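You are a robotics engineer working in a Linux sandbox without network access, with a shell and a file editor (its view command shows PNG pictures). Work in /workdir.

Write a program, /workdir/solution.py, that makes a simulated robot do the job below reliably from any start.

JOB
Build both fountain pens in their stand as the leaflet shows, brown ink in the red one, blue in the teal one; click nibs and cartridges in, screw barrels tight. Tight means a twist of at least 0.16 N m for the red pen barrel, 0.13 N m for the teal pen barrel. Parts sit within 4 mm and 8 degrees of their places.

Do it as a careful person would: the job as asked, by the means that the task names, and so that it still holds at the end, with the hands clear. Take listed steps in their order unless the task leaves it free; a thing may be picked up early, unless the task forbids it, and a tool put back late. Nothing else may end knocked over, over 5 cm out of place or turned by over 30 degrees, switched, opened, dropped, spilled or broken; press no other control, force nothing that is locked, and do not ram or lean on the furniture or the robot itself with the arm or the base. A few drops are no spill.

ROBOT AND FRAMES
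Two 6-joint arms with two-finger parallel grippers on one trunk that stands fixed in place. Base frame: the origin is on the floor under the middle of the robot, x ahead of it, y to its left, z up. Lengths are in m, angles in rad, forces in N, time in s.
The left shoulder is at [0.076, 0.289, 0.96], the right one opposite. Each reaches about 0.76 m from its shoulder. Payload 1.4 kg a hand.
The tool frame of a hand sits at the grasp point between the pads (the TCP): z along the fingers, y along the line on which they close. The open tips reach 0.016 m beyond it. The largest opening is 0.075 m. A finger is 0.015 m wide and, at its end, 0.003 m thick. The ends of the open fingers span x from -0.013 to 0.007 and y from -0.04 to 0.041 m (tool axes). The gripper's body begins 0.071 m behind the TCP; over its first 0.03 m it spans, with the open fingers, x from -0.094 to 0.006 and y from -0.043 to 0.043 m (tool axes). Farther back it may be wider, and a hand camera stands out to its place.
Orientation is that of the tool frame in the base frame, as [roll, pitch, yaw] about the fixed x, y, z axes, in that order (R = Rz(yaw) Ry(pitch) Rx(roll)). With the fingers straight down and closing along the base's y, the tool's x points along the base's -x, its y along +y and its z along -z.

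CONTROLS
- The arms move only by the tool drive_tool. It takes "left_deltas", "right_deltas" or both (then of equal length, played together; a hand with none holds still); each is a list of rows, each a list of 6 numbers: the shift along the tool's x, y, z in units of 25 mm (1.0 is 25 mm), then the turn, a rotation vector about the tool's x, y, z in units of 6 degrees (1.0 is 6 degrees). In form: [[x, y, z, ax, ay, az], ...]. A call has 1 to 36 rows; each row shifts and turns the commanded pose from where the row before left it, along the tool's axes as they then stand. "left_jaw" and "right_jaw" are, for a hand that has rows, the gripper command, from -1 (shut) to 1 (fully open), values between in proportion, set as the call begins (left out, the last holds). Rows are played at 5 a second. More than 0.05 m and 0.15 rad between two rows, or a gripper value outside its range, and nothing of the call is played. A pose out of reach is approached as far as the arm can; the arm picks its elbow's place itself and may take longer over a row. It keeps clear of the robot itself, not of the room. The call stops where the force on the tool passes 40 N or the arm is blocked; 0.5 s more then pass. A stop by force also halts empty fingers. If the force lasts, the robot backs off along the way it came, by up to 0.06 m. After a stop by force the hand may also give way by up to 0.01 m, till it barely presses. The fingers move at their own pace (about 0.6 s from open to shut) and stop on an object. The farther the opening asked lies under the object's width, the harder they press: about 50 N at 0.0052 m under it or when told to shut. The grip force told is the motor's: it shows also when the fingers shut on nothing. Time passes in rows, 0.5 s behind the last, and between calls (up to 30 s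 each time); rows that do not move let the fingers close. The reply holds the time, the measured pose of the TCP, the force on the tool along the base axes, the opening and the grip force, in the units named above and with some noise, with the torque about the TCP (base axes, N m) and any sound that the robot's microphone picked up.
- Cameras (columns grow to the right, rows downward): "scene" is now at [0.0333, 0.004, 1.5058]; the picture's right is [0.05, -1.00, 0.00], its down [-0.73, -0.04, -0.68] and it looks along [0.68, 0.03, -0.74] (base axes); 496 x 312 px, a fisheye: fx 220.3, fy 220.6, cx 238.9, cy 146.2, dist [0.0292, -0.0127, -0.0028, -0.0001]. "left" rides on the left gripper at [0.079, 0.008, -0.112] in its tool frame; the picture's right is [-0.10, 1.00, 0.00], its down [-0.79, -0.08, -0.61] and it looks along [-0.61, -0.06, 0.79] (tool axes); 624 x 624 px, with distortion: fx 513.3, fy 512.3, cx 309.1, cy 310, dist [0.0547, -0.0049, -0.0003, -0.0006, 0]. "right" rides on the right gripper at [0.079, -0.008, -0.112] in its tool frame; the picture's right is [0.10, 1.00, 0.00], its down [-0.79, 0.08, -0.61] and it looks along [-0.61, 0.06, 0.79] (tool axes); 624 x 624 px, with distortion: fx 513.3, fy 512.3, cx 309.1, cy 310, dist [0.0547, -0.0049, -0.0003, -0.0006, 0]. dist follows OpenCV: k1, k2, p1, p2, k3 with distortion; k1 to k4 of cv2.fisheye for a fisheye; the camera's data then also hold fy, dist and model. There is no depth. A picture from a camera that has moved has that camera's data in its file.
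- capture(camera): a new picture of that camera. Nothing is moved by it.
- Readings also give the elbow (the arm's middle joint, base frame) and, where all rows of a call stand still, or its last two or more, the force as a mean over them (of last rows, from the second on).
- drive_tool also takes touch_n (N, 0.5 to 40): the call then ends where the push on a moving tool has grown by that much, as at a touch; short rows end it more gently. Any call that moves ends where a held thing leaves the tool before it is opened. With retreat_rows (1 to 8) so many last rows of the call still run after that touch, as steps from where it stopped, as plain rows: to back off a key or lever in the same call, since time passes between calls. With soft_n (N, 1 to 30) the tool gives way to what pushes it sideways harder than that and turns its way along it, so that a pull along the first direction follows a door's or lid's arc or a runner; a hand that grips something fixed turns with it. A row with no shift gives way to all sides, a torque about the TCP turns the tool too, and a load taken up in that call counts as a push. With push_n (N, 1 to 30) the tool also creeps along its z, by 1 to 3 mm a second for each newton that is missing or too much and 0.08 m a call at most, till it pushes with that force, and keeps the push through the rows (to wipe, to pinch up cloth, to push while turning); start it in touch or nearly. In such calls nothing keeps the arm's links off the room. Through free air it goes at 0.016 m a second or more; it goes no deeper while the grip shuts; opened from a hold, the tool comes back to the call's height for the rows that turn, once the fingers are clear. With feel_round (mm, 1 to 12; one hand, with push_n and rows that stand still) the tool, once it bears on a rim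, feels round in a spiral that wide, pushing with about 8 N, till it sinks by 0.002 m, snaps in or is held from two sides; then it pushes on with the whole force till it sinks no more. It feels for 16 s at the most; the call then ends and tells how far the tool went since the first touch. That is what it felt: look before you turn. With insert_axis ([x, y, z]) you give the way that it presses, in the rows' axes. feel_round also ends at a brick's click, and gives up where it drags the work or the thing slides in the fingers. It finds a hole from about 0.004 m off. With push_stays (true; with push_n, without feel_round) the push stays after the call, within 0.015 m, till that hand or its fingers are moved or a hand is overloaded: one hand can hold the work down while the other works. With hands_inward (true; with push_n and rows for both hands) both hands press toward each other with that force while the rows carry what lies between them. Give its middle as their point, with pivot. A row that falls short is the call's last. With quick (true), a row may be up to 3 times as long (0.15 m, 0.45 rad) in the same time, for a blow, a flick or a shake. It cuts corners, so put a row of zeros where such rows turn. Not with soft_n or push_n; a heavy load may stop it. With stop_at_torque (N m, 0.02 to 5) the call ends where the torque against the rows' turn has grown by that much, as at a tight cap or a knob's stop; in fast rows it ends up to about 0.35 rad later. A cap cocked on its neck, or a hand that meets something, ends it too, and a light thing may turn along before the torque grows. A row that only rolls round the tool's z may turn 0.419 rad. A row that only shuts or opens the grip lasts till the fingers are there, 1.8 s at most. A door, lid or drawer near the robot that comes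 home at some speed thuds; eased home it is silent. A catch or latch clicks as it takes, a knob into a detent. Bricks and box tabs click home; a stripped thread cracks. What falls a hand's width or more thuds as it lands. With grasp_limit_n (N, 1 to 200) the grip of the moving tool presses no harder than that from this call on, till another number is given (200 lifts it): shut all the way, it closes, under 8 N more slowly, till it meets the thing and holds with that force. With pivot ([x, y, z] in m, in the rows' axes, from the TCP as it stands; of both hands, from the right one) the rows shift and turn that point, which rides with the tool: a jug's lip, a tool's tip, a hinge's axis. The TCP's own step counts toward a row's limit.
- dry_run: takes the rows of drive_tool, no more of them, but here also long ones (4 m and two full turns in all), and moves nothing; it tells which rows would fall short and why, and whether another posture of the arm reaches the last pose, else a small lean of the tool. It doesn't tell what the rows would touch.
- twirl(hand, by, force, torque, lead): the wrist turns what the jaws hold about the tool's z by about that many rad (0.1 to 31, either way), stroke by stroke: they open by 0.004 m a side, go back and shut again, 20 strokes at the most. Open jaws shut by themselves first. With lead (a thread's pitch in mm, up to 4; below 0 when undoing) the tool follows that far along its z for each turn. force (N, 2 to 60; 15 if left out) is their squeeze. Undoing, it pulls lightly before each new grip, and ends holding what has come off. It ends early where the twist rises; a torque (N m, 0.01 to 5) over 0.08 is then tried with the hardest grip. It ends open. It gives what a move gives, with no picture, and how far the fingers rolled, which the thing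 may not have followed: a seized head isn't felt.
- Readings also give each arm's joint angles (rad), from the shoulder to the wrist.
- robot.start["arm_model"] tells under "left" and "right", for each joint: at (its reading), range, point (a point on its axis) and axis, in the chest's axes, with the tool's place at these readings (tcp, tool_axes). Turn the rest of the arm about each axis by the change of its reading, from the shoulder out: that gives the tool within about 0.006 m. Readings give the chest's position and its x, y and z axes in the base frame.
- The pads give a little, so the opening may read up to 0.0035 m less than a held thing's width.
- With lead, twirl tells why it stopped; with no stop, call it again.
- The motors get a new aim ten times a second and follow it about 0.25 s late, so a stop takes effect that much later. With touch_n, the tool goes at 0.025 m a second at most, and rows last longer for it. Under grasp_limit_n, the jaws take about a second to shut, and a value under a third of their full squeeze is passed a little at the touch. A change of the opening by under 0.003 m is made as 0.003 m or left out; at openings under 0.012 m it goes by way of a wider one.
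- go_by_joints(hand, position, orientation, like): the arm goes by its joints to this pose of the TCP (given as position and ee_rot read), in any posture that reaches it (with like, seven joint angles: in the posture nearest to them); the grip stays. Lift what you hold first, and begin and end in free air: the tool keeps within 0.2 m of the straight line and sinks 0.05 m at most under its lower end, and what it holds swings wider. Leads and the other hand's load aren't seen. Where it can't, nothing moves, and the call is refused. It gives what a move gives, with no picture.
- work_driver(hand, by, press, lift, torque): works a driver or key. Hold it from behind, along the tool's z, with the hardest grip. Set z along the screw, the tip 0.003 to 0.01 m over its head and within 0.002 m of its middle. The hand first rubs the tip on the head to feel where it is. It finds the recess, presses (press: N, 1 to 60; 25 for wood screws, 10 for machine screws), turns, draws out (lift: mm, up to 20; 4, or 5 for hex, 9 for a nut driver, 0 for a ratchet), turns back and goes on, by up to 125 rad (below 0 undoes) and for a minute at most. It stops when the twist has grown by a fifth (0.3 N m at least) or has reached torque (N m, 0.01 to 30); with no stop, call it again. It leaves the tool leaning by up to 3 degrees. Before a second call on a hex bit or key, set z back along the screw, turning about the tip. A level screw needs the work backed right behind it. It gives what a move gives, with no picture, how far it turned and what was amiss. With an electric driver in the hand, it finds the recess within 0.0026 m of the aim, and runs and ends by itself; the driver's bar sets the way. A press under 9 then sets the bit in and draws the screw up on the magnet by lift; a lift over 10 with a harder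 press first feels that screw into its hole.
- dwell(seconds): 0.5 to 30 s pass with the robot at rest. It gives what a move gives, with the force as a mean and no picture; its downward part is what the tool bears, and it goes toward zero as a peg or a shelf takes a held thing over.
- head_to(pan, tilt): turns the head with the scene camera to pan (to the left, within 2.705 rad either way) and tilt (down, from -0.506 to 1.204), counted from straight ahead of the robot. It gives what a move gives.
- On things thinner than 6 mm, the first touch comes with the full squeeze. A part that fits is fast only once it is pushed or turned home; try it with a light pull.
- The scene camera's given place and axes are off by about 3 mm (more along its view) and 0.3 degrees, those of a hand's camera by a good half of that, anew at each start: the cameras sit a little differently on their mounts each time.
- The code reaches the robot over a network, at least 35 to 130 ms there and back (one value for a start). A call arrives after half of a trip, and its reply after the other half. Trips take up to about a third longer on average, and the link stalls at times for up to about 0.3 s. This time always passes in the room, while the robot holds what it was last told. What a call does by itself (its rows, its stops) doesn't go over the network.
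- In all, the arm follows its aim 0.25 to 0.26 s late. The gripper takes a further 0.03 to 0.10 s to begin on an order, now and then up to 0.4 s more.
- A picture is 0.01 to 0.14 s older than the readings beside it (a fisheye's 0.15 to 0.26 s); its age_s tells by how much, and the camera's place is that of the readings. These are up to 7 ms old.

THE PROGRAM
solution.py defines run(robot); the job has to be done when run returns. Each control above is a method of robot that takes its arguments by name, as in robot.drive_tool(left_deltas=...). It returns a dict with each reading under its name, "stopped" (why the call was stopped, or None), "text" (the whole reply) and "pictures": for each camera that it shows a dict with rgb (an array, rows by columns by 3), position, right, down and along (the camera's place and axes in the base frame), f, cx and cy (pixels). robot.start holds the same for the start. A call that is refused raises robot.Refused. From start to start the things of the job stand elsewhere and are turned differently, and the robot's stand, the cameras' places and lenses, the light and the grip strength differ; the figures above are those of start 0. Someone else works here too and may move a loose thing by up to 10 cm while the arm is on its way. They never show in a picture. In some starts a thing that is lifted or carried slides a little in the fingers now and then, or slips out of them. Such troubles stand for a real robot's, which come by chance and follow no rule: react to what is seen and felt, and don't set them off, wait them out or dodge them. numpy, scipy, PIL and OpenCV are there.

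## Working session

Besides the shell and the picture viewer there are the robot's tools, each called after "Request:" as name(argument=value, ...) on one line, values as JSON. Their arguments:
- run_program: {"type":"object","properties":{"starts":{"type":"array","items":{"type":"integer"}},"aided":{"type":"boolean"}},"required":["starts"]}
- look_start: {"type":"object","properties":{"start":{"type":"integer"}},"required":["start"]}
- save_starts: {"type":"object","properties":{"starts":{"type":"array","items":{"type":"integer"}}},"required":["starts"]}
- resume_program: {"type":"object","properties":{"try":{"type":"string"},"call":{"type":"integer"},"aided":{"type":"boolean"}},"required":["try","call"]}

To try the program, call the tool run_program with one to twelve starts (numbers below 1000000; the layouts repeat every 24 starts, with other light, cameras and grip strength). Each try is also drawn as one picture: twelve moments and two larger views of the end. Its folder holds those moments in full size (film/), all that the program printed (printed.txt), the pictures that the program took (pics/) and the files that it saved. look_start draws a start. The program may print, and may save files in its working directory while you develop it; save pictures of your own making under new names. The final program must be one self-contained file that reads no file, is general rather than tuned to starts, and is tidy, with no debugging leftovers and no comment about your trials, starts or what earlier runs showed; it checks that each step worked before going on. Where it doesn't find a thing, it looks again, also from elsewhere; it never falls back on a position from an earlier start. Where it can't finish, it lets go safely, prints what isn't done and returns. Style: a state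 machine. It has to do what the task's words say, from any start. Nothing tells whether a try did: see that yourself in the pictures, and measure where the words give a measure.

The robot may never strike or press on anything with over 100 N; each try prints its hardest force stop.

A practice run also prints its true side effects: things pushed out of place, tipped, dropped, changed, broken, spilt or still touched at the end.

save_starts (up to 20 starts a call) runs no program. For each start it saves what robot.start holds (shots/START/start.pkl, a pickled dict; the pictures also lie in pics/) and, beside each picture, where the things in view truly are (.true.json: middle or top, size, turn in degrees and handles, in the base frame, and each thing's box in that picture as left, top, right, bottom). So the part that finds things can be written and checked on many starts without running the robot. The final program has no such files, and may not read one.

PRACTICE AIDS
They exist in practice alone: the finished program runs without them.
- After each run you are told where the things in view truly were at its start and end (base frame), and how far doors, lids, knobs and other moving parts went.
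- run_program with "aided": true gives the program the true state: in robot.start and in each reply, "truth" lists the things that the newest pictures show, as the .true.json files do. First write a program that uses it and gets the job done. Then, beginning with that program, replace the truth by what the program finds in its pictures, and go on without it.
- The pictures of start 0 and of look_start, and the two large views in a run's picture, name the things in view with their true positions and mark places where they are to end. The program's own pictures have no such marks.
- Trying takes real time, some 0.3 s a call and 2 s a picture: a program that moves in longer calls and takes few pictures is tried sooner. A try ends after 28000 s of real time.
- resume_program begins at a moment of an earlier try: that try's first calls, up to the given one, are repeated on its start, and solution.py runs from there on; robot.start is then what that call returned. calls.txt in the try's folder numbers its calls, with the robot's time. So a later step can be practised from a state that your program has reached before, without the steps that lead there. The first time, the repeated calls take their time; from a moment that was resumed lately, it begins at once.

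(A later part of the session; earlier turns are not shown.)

```bash
cd /workdir/dev/src; cat g_find.py h_grips.py i_bench.py
```

```text
# ---------------------------------------------------------------------------------------------
# Finding things
# ---------------------------------------------------------------------------------------------


class Pattern:
    """How a big thing shows: flat outlines with these colours inside, and marks of (points, colour)."""

    def __init__(self, outlines, colours, marks=(), yaws=range(0, 360, 10)):
        self.anchor = outlines[0].mean(0)
        self.colours, self.marks, self.yaws = colours, marks, np.array(yaws) * DEG
        points, outward = [], []
        for outline in outlines:
            normal = np.cross(outline[1] - outline[0], outline[2] - outline[1])
            for a, b in zip(outline, np.roll(outline, -1, 0)):
                count = int(norm(b - a) / 0.035) + 1
                points.append(a + np.outer((np.arange(count) + 0.5) / count, b - a))
                outward.append(np.tile(unit(np.cross(b - a, normal)), (count, 1)))
        self.points, self.outward = np.vstack(points), np.vstack(outward)

    def scores(self, view, eye, places, reach):
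        """Rates rows of (x, y of the anchor, yaw); the outlines are probed this far to both sides."""
        def shown(points, colour_map):
            turned = (points - self.anchor) @ [1, 1j, 0] * np.exp(1j * places[:, 2:]) + places[:, :2] @ [[1], [1j]]
            heights = np.broadcast_to(TABLE + points[:, 2], turned.shape)
            return bilinear(colour_map, view.pixels(eye.inv() @ np.dstack([turned.real, turned.imag, heights])))

        inner = view.likely[self.colours].sum(0)
        score = shown(self.points - reach * self.outward, inner).mean(1)
        score -= shown(self.points + reach * self.outward, 1 + inner - view.likely[PALE]).mean(1) / 2
        for points, colour in self.marks:
            score += 0.5 * shown(points, view.colour_map(colour, 1)).mean(1)
        return score

    def spot(self, view, eye, solids):
        """The likeliest pose that none of the solids hides, and its score."""
        grid = np.mgrid[0.15:1.0:0.009, -0.6:0.6:0.009, :1].reshape(3, -1).T + (TABLE + self.anchor[2]) * UP
        uv = view.pixels(eye.inv() @ grid)
        grid = grid[view.inside(uv) & (bilinear(view.likely[self.colours].sum(0), uv) > 0.4)]
        grid = grid[np.isinf(cast_all(solids, eye.p, unit(grid - eye.p))[0])]
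        if not len(grid):
            return 0.0, None
        tries = np.vstack([grid * [1, 1, 0] + yaw * UP for yaw in self.yaws])
        scores = np.concatenate([self.scores(view, eye, some, 0.014) for some in np.array_split(tries, len(self.yaws))])
        place = tries[scores.argmax()]
        steps = np.mgrid[-3:4, -3:4, -3:4].reshape(3, -1).T * [MM, MM, 0.7 * DEG]
        for size, reach in ((4, 0.010), (2, 0.006), (1, 0.004)):
            tries = place + size * steps
            place = tries[self.scores(view, eye, tries, reach).argmax()]
        R = rot_z(place[2])
        return scores.max(), Pose(R, np.r_[place[:2], TABLE] - R @ (self.anchor * [1, 1, 0]))


def block_outline(block, height):
    x, y = block.size[:2] / 2
    return np.array([(x, y, height), (-x, y, height), (-x, -y, height), (x, -y, height)])


def on_leaflet(*corners):
    """From mm to the right of the page's middle and up from its foot."""
    return np.array([(-96.5 + 0.5 * up, -right, 0.866 * up) for right, up in corners]) * MM


STAND_PATTERN = Pattern([block_outline(STAND, 0.024)], [GREY, BLACK],
                        [(circle([x, 0, STAND.height], 0.012, 0.01)[0], colour) for colour, x in SOCKET_X.items()])
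HOLDER_PATTERN = Pattern([block_outline(HOLDER, 0.023)], [WOOD, BROWN, GOLD], yaws=range(0, 180, 10))
LEAFLET_PATTERN = Pattern([on_leaflet((52, 39), (52, 102), (190, 102), (190, 39)),
                           on_leaflet((-89, 33), (-70, 70), (30, 57), (13, 20)),
                           on_leaflet((-201, 186), (-187, 214), (-109, 205), (-124, 175))],
                          [GREY, BLACK], yaws=range(-80, 81, 4))


def lying_pose(point, height, direction):
    """A part that lies level with this height of its axis at the point; its own x points down."""
    axis = np.array([np.cos(direction), np.sin(direction), 0])
    return Pose(np.array([-UP, np.cross(axis, -UP), axis]).T, point - height * axis)


def likeness(view, eye, shape, poses, lowest=4 * MM):
    """For each pose, how much more the part's colours show on it, from this height up, than beside it."""
    z = np.linspace(lowest, shape.length - 2 * MM, 14)
    radius, colours = shape.radius_at(z), shape.colour_at(z)
    axes = np.array([pose.axis for pose in poses])[:, None]
    on = np.array([pose.p for pose in poses])[:, None] + z[:, None] * axes
    across = unit(np.cross(on - eye.p, axes))
    pixel = norm(on - eye.p)[..., None] / view.focal[0]
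    beside = across * (radius[:, None] + np.maximum(3 * MM, 1.6 * pixel))

    def shown(points):
        uv = view.pixels(eye.inv() @ points)
        dark = (colours == BLACK) | (colours == HIDDEN)
        return view.shows(np.where(dark, BLACK, colours), uv) + dark * view.shows(np.full(len(z), GREY), uv)

    return (shown(on) - (shown(on + beside) + shown(on - beside)) / 2).mean(1)


def spot_lying(world, view, part):
    """The likeliest pose of a part that lies on the table or on a block, and its likeness."""
    eye, shape = world.eye(view), part.shape
    mask = (view.likely[part.colour] > 0.4).astype(np.uint8)
    count, _, stats, middles = cv2.connectedComponentsWithStats(mask)
    solids = [(solid, pose) for solid, pose in world.solids(view.camera) if solid is not shape]
    z = np.linspace(0, shape.length, 63)
    height = z[shape.colour_at(z) == part.colour].mean()
    best = (0.0, None)
    for i in 1 + np.argsort(-stats[1:, cv2.CC_STAT_AREA])[:25]:
        ray = eye.R @ view.rays(middles[i])[0]
        depth, colour, index = (a[0] for a in cast_all(solids, eye.p, ray[None]))
        if ray[2] > -0.1 or colour == part.colour or colour == HIDDEN:
            continue
        levels = [TABLE] + ([TABLE + solids[index][0].height] if index >= 0 and colour in (WOOD, GREY) else [])
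        for level in levels:
            distance = (level + shape.radius - eye.p[2]) / ray[2]
            area = stats[i, cv2.CC_STAT_AREA] * (distance / view.focal[0]) ** 2
            if distance > min(depth + 0.02, 1.3) or not 0.08 < area / shape.area_of(part.colour) < 4:
                continue
            poses = [lying_pose(eye.p + distance * ray, height + shift, direction)
                     for direction in np.arange(0, 360, 5) * DEG for shift in np.array([-6, -3, 0, 3, 6]) * MM]
            scores = likeness(view, eye, shape, poses)
            if scores.max() > best[0]:
                best = (scores.max(), poses[scores.argmax()])
    return best
# ---------------------------------------------------------------------------------------------
# Grips
# ---------------------------------------------------------------------------------------------

FINGERTIP = mirrored([(7, 0, 16), (7, 2.8, 16), (-5, 0, 16), (-5, 2.8, 16)], 1)


def is_lying(pose):
    return abs(pose.axis[2]) < 0.5


def trued(pose):
    """The same round part with its x down if it lies, or ahead if it stands."""
    across = unit(np.cross(pose.axis, -UP if is_lying(pose) else EX))
    return Pose(np.array([np.cross(across, pose.axis), across, pose.axis]).T, pose.p)


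class Grip:
    """The fingers on a part: `tilt` is the angle between them and its axis, `spin` their way round it,
    and the axis passes between the pads at this height of the part, `pad` beyond the TCP."""

    def __init__(self, hand, tilt, spin, height, pad=0.0):
        self.hand, self.tilt, self.spin, self.height, self.pad = hand, tilt, spin, height, pad

    def tool(self, part_pose, back=0.0):
        on_part = Pose(tool_axes(self.spin, self.tilt), self.height * UP) @ Pose(p=-(self.pad + back) * UP)
        return trued(part_pose) @ on_part

    def spun(self, spin):
        return Grip(self.hand, self.tilt, spin, self.height, self.pad)

    def raised(self, height):
        return Grip(self.hand, self.tilt, self.spin, self.height + height, self.pad)

    def part_in_tool(self):
        return self.tool(Pose()).inv()


def lying_grip(hand, tilt, lean, height, radius):
    """A grip whose shut fingertips end just over the table, or None if they would hardly pass the axis."""
    grip = Grip(hand, tilt, lean + (np.pi if tilt < 0 else 0), height)
    tool = grip.tool(lying_pose(np.zeros(3), 0, 0))
    tips = FINGERTIP + [0, radius, 0]
    lowest = (tool @ np.vstack([tips, tips * [1, -1, 1]]))[:, 2].min()
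    grip.pad = max(2 * MM, (lowest + radius - 0.7 * MM) / tool.axis[2])
    return grip if grip.pad < 15 * MM - 0.3 * radius else None



def standing_grip(hand, tilt, spin, reach, pad=10 * MM):
    """A grip whose fingertips come down to this height of the part."""
    lowest = (FINGERTIP[:, 0] * np.sin(tilt) + (FINGERTIP[:, 2] - pad) * np.cos(tilt)).max()
    return Grip(hand, tilt, spin, reach + lowest, pad)


def carrying(held, target, spin):
    """The tool pose that brings a round part, held at this pose in the fingers, to the target."""
    R = tool_axes(0, np.arctan2(-held.axis[0], -held.axis[2]))
    R = trued(target).R @ rot_z(spin) @ rot_between(R @ held.axis, UP) @ R
    return Pose(R, target.p - R @ held.p)


def opening_for(part):
    return 2 * part.shape.radius + (12 if is_lying(part.local) and part.parent is None else 16) * MM


def sink(hand, tool):
    """How far the aim leads the tool for each newton that it presses down with."""
    return (jacobian(hand, inverse(hand, tool), tool.p)[2] ** 2 / STIFFNESS).sum()


SPINS = np.arange(0, 360, 10) * DEG
STANDING_TILTS = np.array([20, 30, 10, 40, 0, 50, 60, -20, -35, -50]) * DEG
LYING_TILTS = np.array([55, 60, 65, 70, -55, -60, -65, -70, -75]) * DEG
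STEEP_TILTS = np.array([65, 78, 90, 102, 115, 128, -65, -78, -90, -102, -115, -128]) * DEG
LEANS = np.array([0, 8, -8, 16, -16, 24, -24]) * DEG
SEAT_ROOM = 0.02


def placing_spin(world, hand, part, held):
    """The score and the spin of the best way to bring a part, held at this pose in the fingers, to its seat."""
    places = [part.place(world, rise) for rise in (part.kind.lowered, part.kind.entry + SEAT_ROOM)]
    options = [[carrying(held, place, spin) for place in places] for spin in SPINS]
    options = [tools + [tools[0] @ Pose(p=-0.035 * UP)] for tools in options]
    room = Room(world, hand, [part, part.cap.base] + world.family(part.cap), without_other_arm=True)
    scores = rate_poses(room, options, 2 * part.shape.radius + 10 * MM, [(part.shape, held)])
    if part.kind is INK:
        scores -= [150 * sink(hand, tools[0]) - 0.4 if np.isfinite(score) else 0 for score, tools in zip(scores, options)]
    return scores.max(), SPINS[scores.argmax()]


def rate_grips(world, part, grips, poses, lift=0.0):
    """Scores grips of one hand, each on the part at its own pose."""
    lying = is_lying(poses[0])
    touching = [part] if lying else [part, part.parent] + (world.family(part.cap) if part.parent is part.base else [])
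    room = Room(world, grips[0].hand, touching, without_other_arm=True, on_table=lying)
    options = [[grip.tool(pose), grip.tool(pose, 0.025), grip.tool(pose, 0.06), grip.tool(pose).shifted(lift * UP)]
               for grip, pose in zip(grips, poses)]
    scores = rate_poses(room, options, opening_for(part), [])
    return scores - [0.8 * abs(np.sin(grip.spin)) if lying else 0.4 * abs(grip.tilt - 20 * DEG) for grip in grips]


def grips_for(part, hand, pose, tilt):
    if not is_lying(pose):
        return [standing_grip(hand, tilt, spin, part.kind.reach) for spin in SPINS]
    grips = [lying_grip(hand, tilt, lean, part.kind.waist, part.shape.radius) for lean in LEANS]
    return [grip for grip in grips if grip]


def best_grips(world, part, tilts, lift=0.0):
    """For each hand and tilt that will do, the score and the best grip on the part where it is."""
    pose, found = world.pose(part), []
    for hand, tilt in itertools.product(HANDS, tilts):
        grips = grips_for(part, hand, pose, tilt)
        if grips:
            scores = rate_grips(world, part, grips, [pose] * len(grips), lift)
            found.append((scores.max(), grips[scores.argmax()]))
    return [(score, grip) for score, grip in found if np.isfinite(score)]


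def ranked(pairs):
    return [item for score, item in sorted(pairs, key=lambda pair: -pair[0]) if np.isfinite(score)]


def fetching_grips(world, part):
    """Grips on a part with which it can also be put in its place, the best first."""
    tilts = LYING_TILTS if is_lying(world.pose(part)) else STANDING_TILTS
    return ranked((score + placing_spin(world, grip.hand, part, grip.part_in_tool())[0], grip)
                  for score, grip in best_grips(world, part, tilts, lift=0.04))


def pressing_grips(world, part):
    """Grips on a part that stands in its base, those that can press hardest first."""
    return ranked((score - 300 * sink(grip.hand, grip.tool(world.pose(part))), grip)
                  for score, grip in best_grips(world, part, STANDING_TILTS))


def laying_poses(world, part, grip, spots):
    """Where to lay a part down that is held in this grip, so that a grip for putting it in is then to be had."""
    poses = [lying_pose(spot + part.shape.radius * UP, part.kind.waist, direction)
             for spot in spots for direction in np.arange(0, 360, 20) * DEG]
    if not poses:
        return []
    level = grip.spun(np.pi if grip.tilt < 0 else 0)
    scores = rate_grips(world, part, [level] * len(poses), poses)
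    poses, scores = [pose for pose, score in zip(poses, scores) if np.isfinite(score)], scores[np.isfinite(scores)]
    then = np.full(len(poses), -np.inf)
    for hand, tilt in itertools.product(HANDS, LYING_TILTS if poses else []):
        for after in grips_for(part, hand, poses[0], tilt)[:1]:
            placing = placing_spin(world, hand, part, after.part_in_tool())[0]
            if np.isfinite(placing):
                then = np.maximum(then, placing + rate_grips(world, part, [after] * len(poses), poses))
    middle = np.array([norm(pose.p[:2] - [0.36, 0]) for pose in poses])
    return ranked(zip(scores + np.maximum(2 * then, -2) - middle, poses))


# Screwing takes both hands, since the pen turns freely in its socket. Heights count from the cap's foot.
HOLDS = [(tilt * DEG, reach * MM) for tilt in (-65, -55, -45, 50, 57, 64, 70) for reach in (36, 46, 56)]
TURNS = [(tilt * DEG, 112 * MM) for tilt in (-55, -40, -25, 0, 12, 24, 36, 50, 65, 80)]
HOLD_PAD = 11.5 * MM
TURN_GAP = 27 * MM


def hand_points(gap, fine):
    points = [piece.skin(3 * MM) if fine else piece.wire(7 * MM) for piece in FINGERS[1]]
    finger = np.vstack(points) + gap / 2 * EY
    body = [piece.skin(5 * MM) if fine else piece.wire(12 * MM) for piece in PALM + CAMERA_BODY]
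    return np.vstack([finger, finger * [1, -1, 1]] + body)


@functools.cache
def room_between_hands():
    """The room between the hands for each hold, each turning grip and each spin of one against the other."""
    trees = [cKDTree(hand_points(gap, True)) for gap in (15 * MM, TURN_GAP)]
    wires = [hand_points(gap, False) for gap in (TURN_GAP, 15 * MM)]
    table = np.zeros((len(HOLDS), len(TURNS), len(SPINS)))
    for (i, hold), (j, turn), k in itertools.product(enumerate(HOLDS), enumerate(TURNS), range(len(SPINS) // 2 + 1)):
        between = (standing_grip(None, hold[0], 0, hold[1], HOLD_PAD).part_in_tool()
                   @ standing_grip(None, turn[0], SPINS[k], turn[1]).tool(Pose()))
        table[i, j, k] = table[i, j, -k] = min(
            (np.minimum(tree.query(pose @ wire, distance_upper_bound=0.025)[0], 0.025) - 0.03 * norm(wire)).min()
            for tree, wire, pose in zip(trees, wires, (between, between.inv())))
    return table


def screwing_plans(world, cap):
    """Triples of the holding grip, the turning grip at the start of a stroke, and its angle; the best first."""
    pen = Pose(p=world.pose(cap).p)
    plans = []
    for hand in HANDS:
        holds = [standing_grip(hand, tilt, spin, reach, HOLD_PAD) for tilt, reach in HOLDS for spin in SPINS]
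        turns = [standing_grip(OTHER[hand], tilt, spin, reach) for tilt, reach in TURNS for spin in SPINS]
        hold_scores, turn_scores = (
            rate_poses(Room(world, grips[0].hand, world.family(cap), without_other_arm=True),
                       [[grip.tool(pen), grip.tool(pen, 0.04)] for grip in grips], TURN_GAP, [])
            for grips in (holds, turns))
        for i in np.flatnonzero(hold_scores > 0):
            between = np.roll(room_between_hands()[i // len(SPINS)], i % len(SPINS), 1)
            worst = np.minimum(turn_scores.reshape(between.shape), (between - 3 * MM) / (10 * MM))
            for steps in range(1, 16):
                worst = np.minimum(worst, np.roll(worst, 1, 1))
                ease = np.minimum(worst.ravel(), 0.7) - 0.6 * np.abs(np.sin(np.repeat(TURNS, len(SPINS), 0)[:, 0]))
                j = np.where(worst.ravel() > 0, ease, -np.inf).argmax()
                if steps >= 2 and worst.flat[j] > 0:
                    score = ease[j] + 0.6 * min(hold_scores[i], 0.7) + 0.3 * np.log(steps)
                    plans.append((score, (holds[i], turns[j], steps * SPINS[1])))
    return ranked(plans)
# ---------------------------------------------------------------------------------------------
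# The things on the table
# ---------------------------------------------------------------------------------------------

LEVEL = np.array([1, 1, 0])


class Bench:
    """The stand, the holders and the parts, and how they are found."""

    def __init__(self, world):
        self.world = world
        self.stand = Thing("stand", STAND)
        self.holders = [Thing("holder", HOLDER), Thing("holder", HOLDER)]
        self.parts = []
        for pen in (RED, TEAL):
            base = self.stand
            for kind in (CAP, NIB, INK, BARREL):
                self.parts.append(Part(kind, INK_FOR[pen] if kind is INK else pen, base))
                base = base if kind is INK else self.parts[-1]
        self.overview = None

    def of_kind(self, kind):
        return [part for part in self.parts if part.kind is kind]

    def survey(self, view):
        """Finds the big things in a picture of the head's camera; False if one is missing."""
        world, eye = self.world, self.world.eye(view)
        solids, found = [], []
        for shape, pattern, least in ((LEAFLET, LEAFLET_PATTERN, 0.6), (STAND, STAND_PATTERN, 0.85),
                                      (HOLDER, HOLDER_PATTERN, 0.5), (HOLDER, HOLDER_PATTERN, 0.5)):
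            score, pose = pattern.spot(view, eye, solids)
            if score < least:
                return False
            solids.append((shape, pose))
            found.append(pose)
        first = self.stand.local is None
        poses = found[1:2] + (self.stock(view, found[2:]) if first else self.match_holders(found[2:]))
        world.scenery = solids[:1]
        for thing, pose in zip([self.stand] + self.holders, poses):
            world.put(thing, None, pose, 2 * DEG * UP, 7 * MM * LEVEL)
        if first:
            for part in self.parts:
                if part.holder:
                    self.put_in_slot(part)
        world.observe(view, [self.stand] + self.holders)
        self.overview = view
        return True

    def stock(self, view, poses):
        """Tells which way round the holders stand and which parts each one has; gives their poses."""
        def fits(part, pose):
            return likeness(view, self.world.eye(view), part.shape, [pose @ part.kind.slot],
                            HOLDER.height - part.kind.slot.p[2] + 3 * MM)[0]

        def best_order(parts, poses):
            return max((sum(map(fits, order, poses)), i, order) for i, order in enumerate((parts, parts[::-1])))

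        ways = itertools.product(*[(pose, pose @ Pose(rot_z(np.pi))) for pose in poses])
        poses = max(ways, key=lambda way: sum(best_order(self.of_kind(kind), way)[0] for kind in (CAP, BARREL)))
        for kind in (CAP, INK, BARREL):
            for part, holder in zip(best_order(self.of_kind(kind), poses)[2], self.holders):
                part.holder = holder
        return list(poses)

    def match_holders(self, poses):
        """The poses in the order of the holders, each the way round that it was before."""
        poses = min((poses, poses[::-1]), key=lambda order: sum(norm(pose.p - holder.local.p)
                                                                for pose, holder in zip(order, self.holders)))
        return [pose if pose.R[:, 0] @ holder.local.R[:, 0] > 0 else pose @ Pose(rot_z(np.pi))
                for pose, holder in zip(poses, self.holders)]

    def put_in_slot(self, part):
        self.world.put(part, part.holder, part.kind.slot, 1 * DEG * LEVEL, 0.4 * MM, 10 * MM)

    def put_in_base(self, part, rise, doubt):
        self.world.put(part, part.base, part.seat.shifted(rise * UP), 1.5 * DEG * LEVEL,
                       0.3 * MM * LEVEL + doubt * UP, min(part.kind.entry, 30 * MM) / 2)

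    def find_lying(self, view, part):
        """Looks in a picture for a part that lies about."""
        score, pose = spot_lying(self.world, view, part)
        if score < 0.2:
            return False
        if view.fisheye:
            self.world.put(part, None, pose, [DEG, DEG, 8 * DEG], 5 * MM * LEVEL + 0.3 * MM * UP, part.shape.centre[2])
            return True
        return self.world.adopt(view, part, pose, [DEG, DEG, 10 * DEG], 10 * MM * LEVEL + 0.3 * MM * UP)

    def find_standing(self, view, part):
        """Looks in a hand's picture for a part in its base or in its holder."""
        for in_base in (True, False) if part.holder else (True,):
            if in_base:
                self.put_in_base(part, part.kind.loose, 4 * MM)
            else:
                self.put_in_slot(part)
            if self.world.refit(view, part):
                return True
            self.world.forget(part)
        return False

    def table_spots(self, room, step=0.04):
        """Points of the table's top that are this far from all things."""
        world, view = self.world, self.overview
        spots = np.mgrid[0.2:0.8:step, -0.48:0.49:step, :1].reshape(3, -1).T + TABLE * UP
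        solids = [(thing.shape, world.pose(thing)) for thing in world.things if not thing.parent in HANDS] + world.scenery
        free = np.min([shape.distance(pose.inv() @ (spots + 2 * MM * UP)) for shape, pose in solids], 0)
        around = view.pixels(world.eye(view).inv() @ (spots[:, None] + circle(np.zeros(3), 0.045, 0.03)[0]))
        pale = bilinear(view.colour_map(PALE, 1), around).min(1) > 0.4
        between = Convex(np.vstack([pose @ shape.corners for shape, pose in solids if isinstance(shape, Convex)]))
        outside = between.distance(spots + MM * UP)
        return spots[(free > room) & ((outside < 0) | (pale | (room <= 0)) & (outside < 0.13))]
```

```bash
cd /workdir/dev/src; cat j_job.py
```

```text
# ---------------------------------------------------------------------------------------------
# The job
# ---------------------------------------------------------------------------------------------

HEAD_VIEWS = ((0.0, 1.0), (0.25, 1.15), (-0.25, 0.85), (0.5, 0.9), (-0.5, 1.1))
MOST_TROUBLES = 9
PRESS_FORCES = (5, 9, 13, 16, 19, 22, 25, 28, 31)
MOST_LEAD = 0.105
TIGHT = {RED: 0.16, TEAL: 0.13}
TURN_SQUEEZE = 22


class Job:
    """The state machine. Each state does one step, checks it, and returns the next state."""

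    def __init__(self, robot):
        self.rig = Rig(robot)
        self.world = self.rig.world
        self.bench = Bench(self.world)
        self.part = self.view = None
        self.last_seen = {}
        self.troubles = 0

    def run(self):
        state = self.survey
        while state:
            try:
                state = state()
            except Trouble as trouble:
                print(f"{self.part.name if self.part else 'table'}: {trouble}")
                self.troubles += 1
                if self.part:
                    self.part.troubles += 1
                state = self.recover if self.troubles < 4 * MOST_TROUBLES and state != self.finish else None
        self.report()

    # States

    def survey(self):
        """Takes the arms out of the way and finds the big things."""
        for hand in sorted(HANDS, key=lambda hand: self.world.tool(hand).p[0]):
            self.rig.park(hand)
        for pan, tilt in HEAD_VIEWS:
            if self.bench.survey(self.rig.head_picture(pan, tilt)):
                break
        else:
            raise Trouble("the stand, the holders and the leaflet are not all to be seen")
        for part in self.bench.parts:
            if part.parent is None and (part.local is not None or part.kind is NIB):
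                self.lose(part)
                self.bench.find_lying(self.bench.overview, part)
        return self.choose

    def choose(self):
        """Takes the parts in the leaflet's order; within a step, the farther pen comes first."""
        kinds = (CAP, NIB, INK, BARREL)
        parts = sorted(self.bench.parts, key=lambda part: (kinds.index(part.kind), -self.socket(part)[0]))
        due = [part for part in parts if not part.done and part.troubles < MOST_TROUBLES
               and all(other.done for other in parts[:parts.index(part)] if other.cap is part.cap)]
        held = [part for part in parts if part.held]
        self.part = (held + due + [None])[0]
        if self.part is None:
            return self.finish
        if self.part.held:
            return self.insert if self.part in due else self.lay
        if self.part.local is None:
            return self.find
        return self.check if self.part.parent is self.part.base else self.pick

    def find(self):
        """Looks for a part whose place is not known: with the head, then with the hands, all over the table."""
        part, world, bench = self.part, self.world, self.bench
        for pan, tilt in HEAD_VIEWS[1:3]:
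            if bench.find_lying(self.rig.head_picture(pan, tilt), part) and part.troubles % 3 != 2:
                return self.pick
            world.forget(part)
        places = [part.place(world).along(part.shape.length / 2)]
        places += [world.pose(part.holder) @ part.kind.slot.along(0.03)] if part.holder else []
        spots = bench.table_spots(0.0, 0.14)
        places += list(spots[np.argsort(norm(spots - self.last_seen.get(part, places[0])))])
        for place in places:
            hand = min(HANDS, key=lambda hand: norm(place - arm_base(hand)))
            if self.watch(hand, place[None], lambda sight: -sight[2], distances=(0.27, 0.33)):
                if bench.find_standing(self.view, part) or bench.find_lying(self.view, part):
                    return self.choose
        part.troubles += 3
        raise Trouble("it is nowhere to be seen")

    def pick(self):
        part = self.part
        grip = self.choose_grip(part)
        self.approach(part, grip)
        if part.parent is None:
            better = self.choose_grip(part, like=grip)
            if better is not grip:
                self.approach(part, better)
            grip = better
        self.close_in(part, grip)
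        self.grab(part, grip)
        self.lift(part)
        return self.insert

    def insert(self):
        """Lines the held part up over its base, with the other hand's camera as a second eye, and lowers it in."""
        part, world, rig = self.part, self.world, self.rig
        hand, kind, helper = part.parent, part.kind, OTHER[part.parent]
        score, spin = placing_spin(world, hand, part, part.local)
        if not np.isfinite(score):
            return self.lay

        def tool(rise):
            return carrying(part.local, part.place(world, rise), spin)

        self.go(hand, tool(kind.entry + SEAT_ROOM), tool(kind.lowered))
        self.allow_slip(part)
        seen = self.look(hand)
        mouth = part.place(world, kind.entry).p
        own_sight = unit((mouth - world.tool(hand) @ world.arms[hand].mount.p) * LEVEL)
        if not self.watch(helper, mouth + np.outer([0, 0.015, 0.03], UP), lambda sight: side_view(sight, own_sight)):
            raise Trouble("the other hand finds no place to watch from")
        if not (seen.get(part.base) or self.seen.get(part.base)):
            raise Trouble(f"the {part.base.name} is not where it was")
        for attempt in range(6):
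            for height in (8 * MM, 3.5 * MM) if attempt == 0 else (4 * MM,):
                rig.slide(hand, tool(kind.entry + height), free=attempt == 0)
                self.allow_slip(part, 0.3)
                if not any([self.look(eye).get(part) for eye in (hand, helper)]):
                    raise Trouble("it is not to be seen in the fingers")
                rig.settle(hand, tool(kind.entry + height), height / 5, part.local.p, (UP, 4), tries=4)
            rig.slide(hand, tool(kind.lowered), free=False)
            self.allow_contact(part)
            self.look(helper)
            offset = part.offset(world)
            print("lowered", offset / MM)
            if offset[2] < kind.entry - 3 * MM and norm(offset[:2]) < 3.5 * MM:
                break
        else:
            rig.slide(hand, tool(kind.entry + SEAT_ROOM), free=False)
            raise Trouble("it does not find its way in")
        if kind is INK:
            return self.press
        self.release(part)
        return self.check

    def check(self):
        """Looks at a part in its base, and tells what it still needs."""
        part, world = self.part, self.world
        middle = part.place(world).along(part.shape.length - 0.015)
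        seen = any([self.look(hand).get(part) for hand in HANDS if self.sees(hand, middle)])
        for hand in sorted(HANDS, key=lambda hand: norm(middle - arm_base(hand))):
            if not seen and self.watch(hand, middle + np.outer([-0.015, 0.015], UP), side_view):
                seen = self.seen.get(part)
        if not seen:
            self.lose(part)
            raise Trouble("it is not in its place")
        rise = part.offset(world)[2]
        print("check", part.name, part.offset(world) / MM)
        if part.kind is BARREL and not (part.tight and rise < 3 * MM):
            return self.screw
        if rise > 3 * MM or (part.kind in (NIB, INK) and not part.clicked):
            return self.press
        part.done = True
        self.bench.put_in_base(part, 0.0, 0.1 * MM)
        print(f"The {part.name} is in.")
        return self.choose

    def press(self):
        """Presses a part straight down, harder step by step, till it clicks."""
        part, world, rig = self.part, self.world, self.rig
        if not part.held:
            grips = pressing_grips(world, part)
            if not grips:
                raise Trouble("there is no grip to press it with")
            grip = grips[part.troubles % min(3, len(grips))]
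            self.approach(part, grip)
            self.close_in(part, grip)
            self.grab(part, grip)
        hand, point = part.parent, part.local.along(part.kind.entry)
        tool = world.tool(hand)
        goal = tool.turned(rot_between(world.pose(part).axis, UP), tool @ point)
        goal = goal.shifted(np.r_[self.socket(part)[:2], part.place(world, part.kind.entry + part.kind.loose).p[2]] - goal @ point)
        outward = unit((goal.p - arm_base(hand)) * LEVEL)
        rig.sounds, pressed = "", 0
        for force in PRESS_FORCES[:2] if part.kind is CAP else PRESS_FORCES:
            aims = [rig.bearing_aim(hand, goal, point, force * (share * outward - UP)) for share in (0, 0.1, 0.2, 0.3)]
            aims = [aim for aim in aims if norm(forward(hand, aim).p - goal.p) < MOST_LEAD + 0.012]
            if not aims or "snap" in rig.sounds:
                break
            rig.send(hand, aims[:1], rest=2)
            pressed = force
            print("press", force, rig.force(hand), rig.sounds)
        part.clicked = "snap" in rig.sounds
        rig.send(hand, [rig.bearing_aim(hand, goal, point, share * pressed * -UP) for share in (0.4, 0)], rest=2)
        if part.kind is NIB and not part.clicked:
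            part.clicked = self.holds_fast(part)
        self.release(part, 0.0 if part.clicked else None)
        if part.kind is not CAP and not part.clicked:
            raise Trouble(f"it did not click under {pressed} N")
        part.troubles += part.kind is CAP
        return self.check

    def screw(self):
        """One hand holds the cap while the other turns the barrel, stroke by stroke, till the twist is there."""
        barrel, world, rig = self.part, self.world, self.rig
        plans = screwing_plans(world, barrel.cap)
        if not plans:
            raise Trouble("there is no room for both hands")
        hold, turn, angle = plans[min(3 * barrel.troubles, len(plans) - 1)]
        print("plan", hold.hand, hold.tilt / DEG, hold.spin / DEG, hold.height, turn.tilt / DEG, turn.spin / DEG, angle / DEG)
        turn = turn.raised(-NIB.seat - BARREL.seat)
        self.approach(barrel.cap, hold)
        self.close_in(barrel.cap, hold)
        rig.jaw(hold.hand, 0)
        if abs(rig.gap(hold.hand) - 14.6 * MM) > 2.5 * MM:
            raise Trouble("the holding hand missed the cap")
        world.doubt(barrel.cap, 2 * DEG * LEVEL, 0)
        self.approach(barrel, turn, alone=False)
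        self.close_in(barrel, turn, TURN_GAP)
        self.strokes(barrel, turn, angle)
        for hand in (turn.hand, hold.hand):
            rig.relax(hand)
            rig.jaw(hand, TURN_GAP + 4 * MM)
            self.back_off(hand)
        self.bench.put_in_base(barrel.cap, 0.0, 0.1 * MM)
        self.bench.put_in_base(barrel, 0.0, 2 * MM)
        return self.check

    def lay(self):
        """Lays the held part on a free spot, turned so that it can be taken up in a better grip."""
        part, world, rig = self.part, self.world, self.rig
        hand, held = part.parent, part.local
        waist = held.along(part.kind.waist)
        grip = Grip(hand, np.arctan2(-held.axis[0], -held.axis[2]), 0.0, part.kind.waist, waist[2])
        for room in (0.06, 0.045, 0.03):
            poses = laying_poses(world, part, grip, self.bench.table_spots(room)[:24])
            if poses:
                break
        else:
            raise Trouble("there is no place to lay it")

        def tool(height):
            return carrying(part.local, poses[0].shifted(height * UP), np.pi if grip.tilt < 0 else 0)

        self.go(hand, tool(0.035), tool(0))
        self.allow_slip(part)
        self.look(hand)
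        for height in (10, 5, 0, -4):
            if not rig.pressed(hand):
                rig.slide(hand, tool(height * MM), free=height > 5)
        rig.relax(hand)
        pose = world.pose(part)
        rig.jaw(hand, 2 * part.shape.radius + 14 * MM)
        middle = pose.along(part.kind.waist) * LEVEL + (TABLE + part.shape.radius) * UP
        world.put(part, None, lying_pose(middle, part.kind.waist, bearing(pose.axis)), [DEG, DEG, 8 * DEG],
                  5 * MM * LEVEL + 0.3 * MM * UP, part.shape.centre[2])
        self.back_off(hand)
        self.spot_again(hand, part)
        part.troubles += 0.5
        return self.choose

    def recover(self):
        """Frees the fingers of what they are not carrying, backs off and looks at the table anew."""
        for hand in sorted(HANDS, key=lambda hand: -self.world.tool(hand).p[2]):
            part = next((part for part in self.bench.parts if part.parent == hand), None)
            self.rig.relax(hand)
            if part and self.rig.gap(hand) < 2.5 * MM:
                self.lose(part)
            elif part and part.offset(self.world)[2] < part.kind.entry - 3 * MM and norm(part.offset(self.world)[:2]) < 4 * MM:
                self.release(part)
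            elif part:
                self.rig.slide(hand, self.world.tool(hand).shifted(0.03 * UP), free=False)
            elif self.world.tool(hand).p[2] < TABLE + 0.2:
                self.rig.jaw(hand, max(self.rig.gap(hand), TURN_GAP))
                self.back_off(hand)
        return self.survey

    def finish(self):
        for hand in HANDS:
            self.rig.park(hand)

    def report(self):
        missing = [part.name for part in self.bench.parts if not part.done]
        print("Not done: " + ", ".join(missing) if missing else "Both pens are built.")

    # Looking

    def socket(self, part):
        return part.cap.place(self.world).p

    def look(self, hand):
        """Takes a picture with a hand's camera; gives, for each thing that should show, whether it does."""
        for part in self.bench.parts:
            if part.held and self.rig.gap(part.parent) < 2.5 * MM:
                self.lose(part)
                raise Trouble("it slipped out of the fingers")
        self.view = self.rig.picture(hand)
        self.seen = self.world.observe(self.view)
        for part in self.bench.parts:
            if part.held and self.seen.get(part) is False:
                self.allow_slip(part, 3)
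                self.seen[part] = self.world.refit(self.view, part)
        return self.seen

    def sees(self, hand, point):
        seen_from = (self.world.tool(hand) @ self.world.arms[hand].mount).inv() @ point
        return seen_from[2] < 0.36 and angle_between(seen_from, UP) < 28 * DEG

    def watch(self, hand, targets, merit, **options):
        """Takes a hand's camera to where it sees the target points, and looks; False if it can't get there."""
        for tool in viewpoints(self.world, hand, targets, merit, **options)[:6]:
            if self.rig.travel(hand, tool, gap=FULL_GAP):
                self.look(hand)
                return True
        return False

    def spot_again(self, hand, part):
        """Looks at a part that lies on the table; it may have rolled or been moved."""
        self.lose(part)
        self.look(hand)
        if not self.bench.find_lying(self.view, part):
            raise Trouble("it is not where it was")

    def lose(self, part):
        if part.local is not None:
            self.last_seen[part] = self.world.pose(part).p
        self.world.forget(part)

    def allow_slip(self, part, amount=1.0):
        self.world.doubt(part, amount * np.array([0.1, 4, 0.1]) * DEG, amount * np.array([2, 0.05, 2]) * MM)

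    def allow_contact(self, part):
        self.allow_slip(part, 0.5)
        self.world.shake(part.parent, 2.0)

    # Moving

    def go(self, hand, tool, then, alone=True, **options):
        """Travels to a tool pose; the other arm is parked first if it is in the way there or at the pose after."""
        if alone and not arms_apart(self.world, hand, [tool, then]):
            self.rig.park(OTHER[hand])
        if not self.rig.travel(hand, tool, **options):
            if alone:
                self.rig.park(OTHER[hand])
            if not self.rig.travel(hand, tool, **options):
                raise Trouble(f"the {hand} arm finds no free way")

    def choose_grip(self, part, like=None):
        """A grip with which the part can be put in, or else laid down anew; `like` is kept while it will do."""
        world, pose = self.world, self.world.pose(part)
        grips = fetching_grips(world, part)
        if not grips and is_lying(pose):
            grips = ranked((score - abs(np.cos(grip.tilt)), grip) for score, grip in best_grips(world, part, STEEP_TILTS, 0.04))
        if not grips:
            raise Trouble("there is no grip on it")
        same = [grip for grip in grips if like and (grip.hand, grip.tilt) == (like.hand, like.tilt)]
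        if same and rate_grips(world, part, [like], [pose], 0.04)[0] > 0:
            return like
        return grips[int(part.troubles) // 2 % min(3, len(grips))]

    def approach(self, part, grip, alone=True):
        """Travels to a hand's breadth from the grip, and makes sure that the part is there."""
        world, hand = self.world, grip.hand
        pose = world.pose(part)
        self.go(hand, grip.tool(pose, 0.06), grip.tool(pose), alone, gap=opening_for(part) + 8 * MM)
        if part.parent is None:
            return self.spot_again(hand, part)
        block = part.holder if part.parent is part.holder else self.bench.stand
        world.doubt(block, 0.3 * DEG * UP, MM * LEVEL)
        seen = self.look(hand)
        if not (seen.get(part) or seen.get(block)):
            raise Trouble(f"the {block.name} is not where it was")

    def close_in(self, part, grip, gap=None):
        """Brings the open fingers round the part, correcting by sight on the way."""
        world, rig, hand = self.world, self.rig, grip.hand
        lying, seen = part.parent is None, False
        for back, tolerance, slack in ((0.025, 1.8 * MM, 3), (0.005 if lying else 0, 1.2 * MM, 1)):
            rig.slide(hand, grip.tool(world.pose(part), back), gap=gap or opening_for(part))
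            seen |= bool(self.look(hand).get(part))
            if not seen:
                if part.troubles >= 2 and not part.done:
                    self.lose(part)
                raise Trouble(f"the {part.name} is not to be seen before the fingers")
            goal = grip.tool(world.pose(part), back)
            if rig.settle(hand, goal, tolerance, slack=(goal.axis, slack), tries=3) > 5 * MM:
                raise Trouble("the fingers do not get to their place")
        if lying and not rig.pressed(hand):
            rig.slide(hand, grip.tool(world.pose(part), -0.003), free=False)

    def grab(self, part, grip):
        world, hand = self.world, grip.hand
        self.rig.jaw(hand, 0)
        if abs(self.rig.gap(hand) + 1.4 * MM - 2 * part.shape.radius) > 2.5 * MM:
            raise Trouble(f"the fingers closed to {self.rig.gap(hand) / MM:.1f} mm")
        world.hand_over(part, hand, grip.height)
        world.doubt(part, 3 * DEG, np.array([1, 3, 1.5]) * MM)
        for height in (grip.height - 0.01, grip.height + 0.01):
            world.constrain(part, height, EY, 0, 0.2 * MM)

    def lift(self, part):
        hand = part.parent
        self.rig.slide(hand, self.world.tool(hand).shifted(0.04 * UP), free=False)
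        self.allow_slip(part)
        if self.look(hand).get(part) is False:
            raise Trouble("it is not to be seen in the fingers")

    def release(self, part, rise=None):
        """Lets go of a part that stands in its base."""
        hand = part.parent
        self.rig.relax(hand)
        self.rig.jaw(hand, 2 * part.shape.radius + 16 * MM)
        self.bench.put_in_base(part, part.kind.loose if rise is None else rise, 4 * MM)
        if part.kind is not CAP:
            self.world.doubt(part.cap, DEG * LEVEL, 0)
        self.back_off(hand)

    def back_off(self, hand):
        tool = self.world.tool(hand)
        for way in (-tool.axis, unit(UP - tool.axis), UP):
            if joint_margin(self.world.arms[hand].read_joints(tool.shifted(0.05 * way))) > 0:
                return self.rig.slide(hand, tool.shifted(0.05 * way), free=False)

    def holds_fast(self, nib):
        """A light pull: a nib section that has clicked in lifts its cap along."""
        world, hand = self.world, nib.parent
        start = world.tool(hand)
        self.rig.slide(hand, start.shifted(0.01 * UP), free=False)
        world.doubt(nib.cap, DEG * LEVEL, 6 * MM * UP)
        self.allow_contact(nib)
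        self.watch(OTHER[hand], nib.cap.place(world).p + np.outer([0.04, 0.07], UP), side_view)
        lifted, gap = nib.cap.offset(world)[2], nib.offset(world)[2]
        print("pull", lifted / MM, gap / MM)
        self.rig.slide(hand, start, free=False)
        self.bench.put_in_base(nib.cap, 0.0, 0.1 * MM)
        return lifted > 4 * MM and gap < 2 * MM

    def strokes(self, barrel, turn, angle):
        world, rig, hand = self.world, self.rig, turn.hand
        spins = np.linspace(turn.spin, turn.spin - angle, int(angle / (6 * DEG)) + 1)
        for stroke in range(int(4 * np.pi / angle) + 2):
            pen = world.pose(barrel)
            path = rig.readings_for(hand, [turn.spun(spin).tool(pen) for spin in spins])
            rig.jaw(hand, 0, TURN_SQUEEZE)
            rig.follow(hand, path[1:], free=False, rest=2)
            print("stroke", stroke, rig.twist_on(hand, pen))
            rig.follow(hand, path[-2::-1], gap=TURN_GAP, wait=3)


def side_view(sight, other_sight=None):
    """Rates a line of sight: best is one from the side and, if another is given, across that."""
    across = 1 if other_sight is None else norm(np.cross(sight, other_sight))
    return 1.5 * across * (1 - 0.5 * sight[2] ** 2) - 2 * max(0, 0.3 + sight[2])


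def run(robot):
    Job(robot).run()
```

```bash
cd /workdir/dev; cat xj.py y1.py log.py bj.sh mk.sh sim.py d16.py om.py z.py
```

```text
import pickle,time,traceback
np.set_printoptions(precision=2,suppress=True,linewidth=170)
DONE=[]; LOOSE=[]; STOP=None
class Dev(Job):
    def __init__(s,robot):
        s.robot=robot; s.n=0; s.dump=[]; s.truth={}; s.shim=True; s.t0=time.process_time()
        Job.__init__(s,robot)
        for name in('survey','choose','find','pick','insert','check','press','screw','lay','recover','finish'):
            def wrap_(f,name=name):
                def g():
                    if name!='choose': print('== %s %s  call %d t %.0f cpu %.0f'%(name,s.part.name if s.part else '',s.calls(),s.rig.reply['t'],time.process_time()-s.t0))
                    if STOP and STOP(s,name): raise KeyboardInterrupt
                    r=f()
                    if name=='survey' and s.shim: s.apply_shim()
                    return r
                return g
            setattr(s,name,wrap_(getattr(s,name)))
    def calls(s): return len([1 for l in s.robot.L if l[0] not in('note','start')])
    def apply_shim(s):
        s.shim=False
        for p in s.bench.parts:
            if p.name in DONE: s.bench.put_in_base(p,0,.1*MM); p.done=p.clicked=p.tight=True
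            if p.name in LOOSE: s.bench.put_in_base(p,p.kind.loose,3*MM)
        for t in s.world.things: print('   ',t.name,s.world.pose(t).p*1000,'%.0f'%(bearing(s.world.pose(t).R[:,2 if t.parent is None and isinstance(t,Part) else 0])/DEG))
    def tr(s):
        for l in s.robot.L[-6:]:
            for t in l[2].get('truth',[]): s.truth[t['name']]=t
    def tell(s,*names):
        s.tr(); return ' '.join('%s'%(t and (t['centre'],t['yaw'],t['tilt']),) for n in names for t in[s.truth.get(n)])
    def look(s,h):
        w=s.world; T0=w.tool(h); seen=Job.look(s,h); T1=w.tool(h); s.n+=1; v=s.view
        print('  look',s.n,h[0],'d',((T1.p-T0.p)/MM).round(1),' '.join('%s:%d'%(''.join(x[:3] for x in k.name.split()[:2]),100*k.share) for k in seen))
        im=np.clip(v.image[:,:,::-1],0,255).astype(np.uint8).copy(); e=w.edges(v,w.things)
        if len(e):
            sh,f=v.find_edges(e,2.0)
            for u,d,k in zip(e.uv,sh,f): cv2.circle(im,tuple(np.round(u*8).astype(int)),6,(0,255,0) if k and abs(d)<1.3 else (255,0,255),-1,cv2.LINE_AA,3)
        im=im[::-1,::-1].copy(); cv2.putText(im,'%d %s'%(s.n,h),(5,25),0,0.8,(0,255,255),2); cv2.imwrite('o%03d.jpg'%s.n,im)
        s.dump.append((s.n,h,s.calls(),w.eye(v).R,w.eye(v).p,[(k.name,w.pose(k).R,w.pose(k).p,getattr(k,'share',0) if seen.get(k) else 0) for k in w.things],{a:(w.tool(a).R,w.tool(a).p,s.rig.gap(a)) for a in HANDS}))
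        return seen
def main(robot):
    job=JOB(robot)
    try: job.run()
    except KeyboardInterrupt: print('stopped')
    except Exception: print(traceback.format_exc())
    finally: pickle.dump(job.dump,open('dump.pkl','wb'))
JOB=Dev
DONE=['red cap','teal cap','red nib section','brown cartridge']; LOOSE=['red barrel']
class J(Dev):
    def choose(s):
        s.part=[p for p in s.bench.parts if p.name=='red barrel'][0]
        return s.check
    def recover(s): raise KeyboardInterrupt
    def strokes(s,barrel,turn,angle):
        world,rig,hand=s.world,s.rig,turn.hand; o=OTHER[hand]
        spins=np.linspace(turn.spin,turn.spin-angle,int(angle/(6*DEG))+1)
        def say(tag):
            pen=world.pose(barrel); r=rig.reply
            print(tag,'call',s.calls(),'tw %.3f %.3f'%(rig.twist_on(hand,pen),rig.twist_on(o,pen)),'F',rig.force(hand),rig.force(o),'lead5 %.2f'%((rig.servos[hand].aim-rig.joints(hand))[5]/DEG),r[hand+'_finger_gap'],r[hand+'_grasp_force'],s.tell('red pen barrel','red desk pen cap'),rig.sounds)
        G=[12]*14+[16,20,25,30,40,200,200]; k=0; high=0
        total=0
        while k<len(G):
            pen=world.pose(barrel)
            path=rig.readings_for(hand,[turn.spun(spin).tool(pen) for spin in spins])
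            if total==0:
                rig.follow(hand,path[1:],rest=2); say('dry'); s.look(hand); base=rig.twist_on(hand,pen)
                path=rig.readings_for(hand,[turn.spun(spin).tool(world.pose(barrel)) for spin in spins])
                rig.follow(hand,path[-2::-1]); say('back')
            rig.jaw(hand,0,G[k]); say('shut %d'%G[k])
            m=len(path)//2
            rig.follow(hand,path[1:m+1],free=False,rest=2); say('  half')
            rig.follow(hand,path[m+1:],free=False,rest=2); say('  end ')
            tw=rig.twist_on(hand,pen); total+=angle
            if k<13: k=14 if tw-base>0.1 else (k if total<6*np.pi else 14)
            else: k+=1
            if 'crack' in rig.sounds: break
            rig.follow(hand,path[-2::-1],gap=TURN_GAP,wait=3)
        s.look(o)
    def screw(s):
        Dev.screw(s); Dev.check(s); return s.finish
_sp=screwing_plans
def screwing_plans(w,cap):
    P=_sp(w,cap)
    print([(p[0].hand,round(p[0].tilt/DEG),round(p[0].spin/DEG),round(p[1].tilt/DEG),round(p[1].spin/DEG),round(p[2]/DEG)) for p in P[:10]])
    return [p for p in P if p[1].tilt==0 and p[2]>45*DEG] or P
JOB=J
class Log:
    def __init__(s,robot):
        s._r=robot; s.start=robot.start; s.Refused=robot.Refused; s.L=[('start',{},s._strip(robot.start))]
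    def _strip(s,r):
        d=dict(r); d['pictures']={c:{k:v for k,v in p.items() if k!='rgb'} for c,p in r.get('pictures',{}).items()}; return d
    def __getattr__(s,n):
        f=getattr(s._r,n)
        def g(**k):
            r=f(**k); s.L.append((n,k,s._strip(r))); return r
        return g
    def note(s,*a): s.L.append(('note',a,{}))
    def save(s): pickle.dump(s.L,open('log.pkl','wb'))
def run(robot):
    robot=Log(robot)
    try: main(robot)
    finally: robot.save()
#!/bin/bash
cd /workdir/dev; ./mk.sh; cat lib.py xj.py "$@" log.py > ../solution.py; python3 -m py_compile ../solution.py; rm -rf ../__pycache__
#!/bin/bash
cd /workdir/dev; cat src/*.py > lib.py
import pickle,json,glob
from lib import *
np.set_printoptions(precision=3,suppress=True,linewidth=170)
def truth(n):
    T={}
    for f in sorted(glob.glob(f'/workdir/shots/{n}/pics/*.true.json')):
        for t in json.load(open(f))['things']: T[t['name']+(('L' if t['centre'][1]>0.05 else 'R') if 'holder' in t['name'] else '')]=t
    return T
MOUNTS={h:Pose(np.array([[-.1*SIDE[h],1,0],[-.79,-.08*SIDE[h],-.61],[-.61,-.06*SIDE[h],.79]]).T,[.079,.008*SIDE[h],-.112]) for h in HANDS}
def world(n,home=()):
    T=truth(n); w=World(MOUNTS); P={}
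    for h in HANDS: w.joints_read(h,parked(h))
    def pose(n,extra=0): t=T[n]; return Pose(rot_z((t['yaw']+extra)*DEG),t['centre'][:2]+[TABLE])
    P['stand']=Thing('stand',STAND); w.put(P['stand'],None,pose('pen stand',180),0,0)
    if 'pen leaflet' in T: w.scenery.append((LEAFLET,pose('pen leaflet',90)))
    for c,ink,k in((RED,BLUE,'L'),(TEAL,BROWN,'R')):
        P['nib',c]=Thing('nib',nib_shape(c),c)
        if 'pen part holder'+k not in T: print('no holder',n,k); T['pen part holder'+k]={'centre':[.45,.25 if k=='L' else -.2,0],'yaw':0}
        ho=Thing('holder'+k,HOLDER); w.put(ho,None,pose('pen part holder'+k),0,0); P[ho.name]=ho
        for kk,col,sh,x,z in(('ink',ink,cartridge_shape(ink),-25,34),('cap',c,cap_shape(c),25,24),('barrel',c,barrel_shape(c),75,46)):
            P[kk,col]=Thing(kk,sh,col); w.put(P[kk,col],ho,Pose(p=[x*MM,0,z*MM]),0,0)
    for k,c in home:
        pen={BROWN:RED,BLUE:TEAL}.get(c,c)
        par,p={'cap':(P['stand'],[SOCKET_X[pen],0,8*MM]),'nib':(P['cap',pen],[0,0,21*MM]),'ink':(P['nib',pen],[0,0,.051]),'barrel':(P['nib',pen],[0,0,52*MM])}[k]
        w.put(P[k,c],par,Pose(p=p),0,0)
    return w,P,T
ALL=[(k,c) for k in('cap','nib') for c in(RED,TEAL)]+[('ink',BROWN),('ink',BLUE),('barrel',RED),('barrel',TEAL)]
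import cv2,glob,json,pickle
from lib import *
import data
np.set_printoptions(precision=3,suppress=True,linewidth=170)
def get(n,run='016'):
    L,shots=data.load(f'{run}_start{n}'); T={}
    def add(t): T.setdefault(t['name']+(('L' if t['centre'][1]>0.05 else 'R') if 'holder' in t['name'] else ''),t)
    for _,_,r in L:
        for t in r.get('truth',[]): add(t)
    for f in glob.glob(f'/workdir/shots/{n}/pics/*.true.json'):
        for t in json.load(open(f))['things']: add(t)
    return L,shots,T
def tpose(t,extra=0): return Pose(rot_z((t['yaw']+extra)*DEG),t['centre'][:2]+[TABLE])
import sys,glob,cv2
from mont import mont
run=glob.glob(f'/workdir/runs/{sys.argv[1]}*')[0]
cols=int(sys.argv[2]); sc=float(sys.argv[3])
mont([cv2.imread(f'{run}/o{int(n):03d}.jpg') for n in sys.argv[4:]],cols,sc)
# zoom on a world point in looks of a run: z.py RUN x y z halfsize_mm n...
import sys,glob,pickle,json,cv2,numpy as np
from lib import *
from mont import mont
import data
def looks(run):
    L,shots=data.load(run); d=pickle.load(open(sorted(glob.glob(f'/workdir/runs/{run}*'),key=len)[0]+'/dump.pkl','rb'))
    hs=[s for s in shots if s['cam']!='scene']
    return hs[len(hs)-len(d):],d
def crop(shot,dump,pt,half,size=420,hand=False):
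    v=View(shot['cam'],data.rgb(shot)); eye=Pose(dump[3],dump[4]); P=eye.inv()@pt; c=v.pixels(P); r=half/P[2]*v.focal[0]
    k=size/(2*r); M=np.array([[-k,0,size/2+k*c[0]],[0,-k,size/2+k*c[1]]])
    im=cv2.warpAffine(cv2.imread(shot['pic']['file']),M,(size,size),flags=cv2.INTER_CUBIC)
    return im,lambda p:(v.pixels(eye.inv()@p)@M[:,:2].T+M[:,2])
if __name__=='__main__':
    hs,d=looks(sys.argv[1]); pt=np.array(sys.argv[2:5],float); ims=[]
    for n in map(int,sys.argv[6:]):
        im,_=crop(hs[n-1],d[n-1],pt,float(sys.argv[5])*MM); cv2.putText(im,'%d %s'%(n,d[n-1][2]),(5,25),0,0.8,(0,255,255),2); ims.append(im)
    mont(ims,min(4,len(ims)))
```

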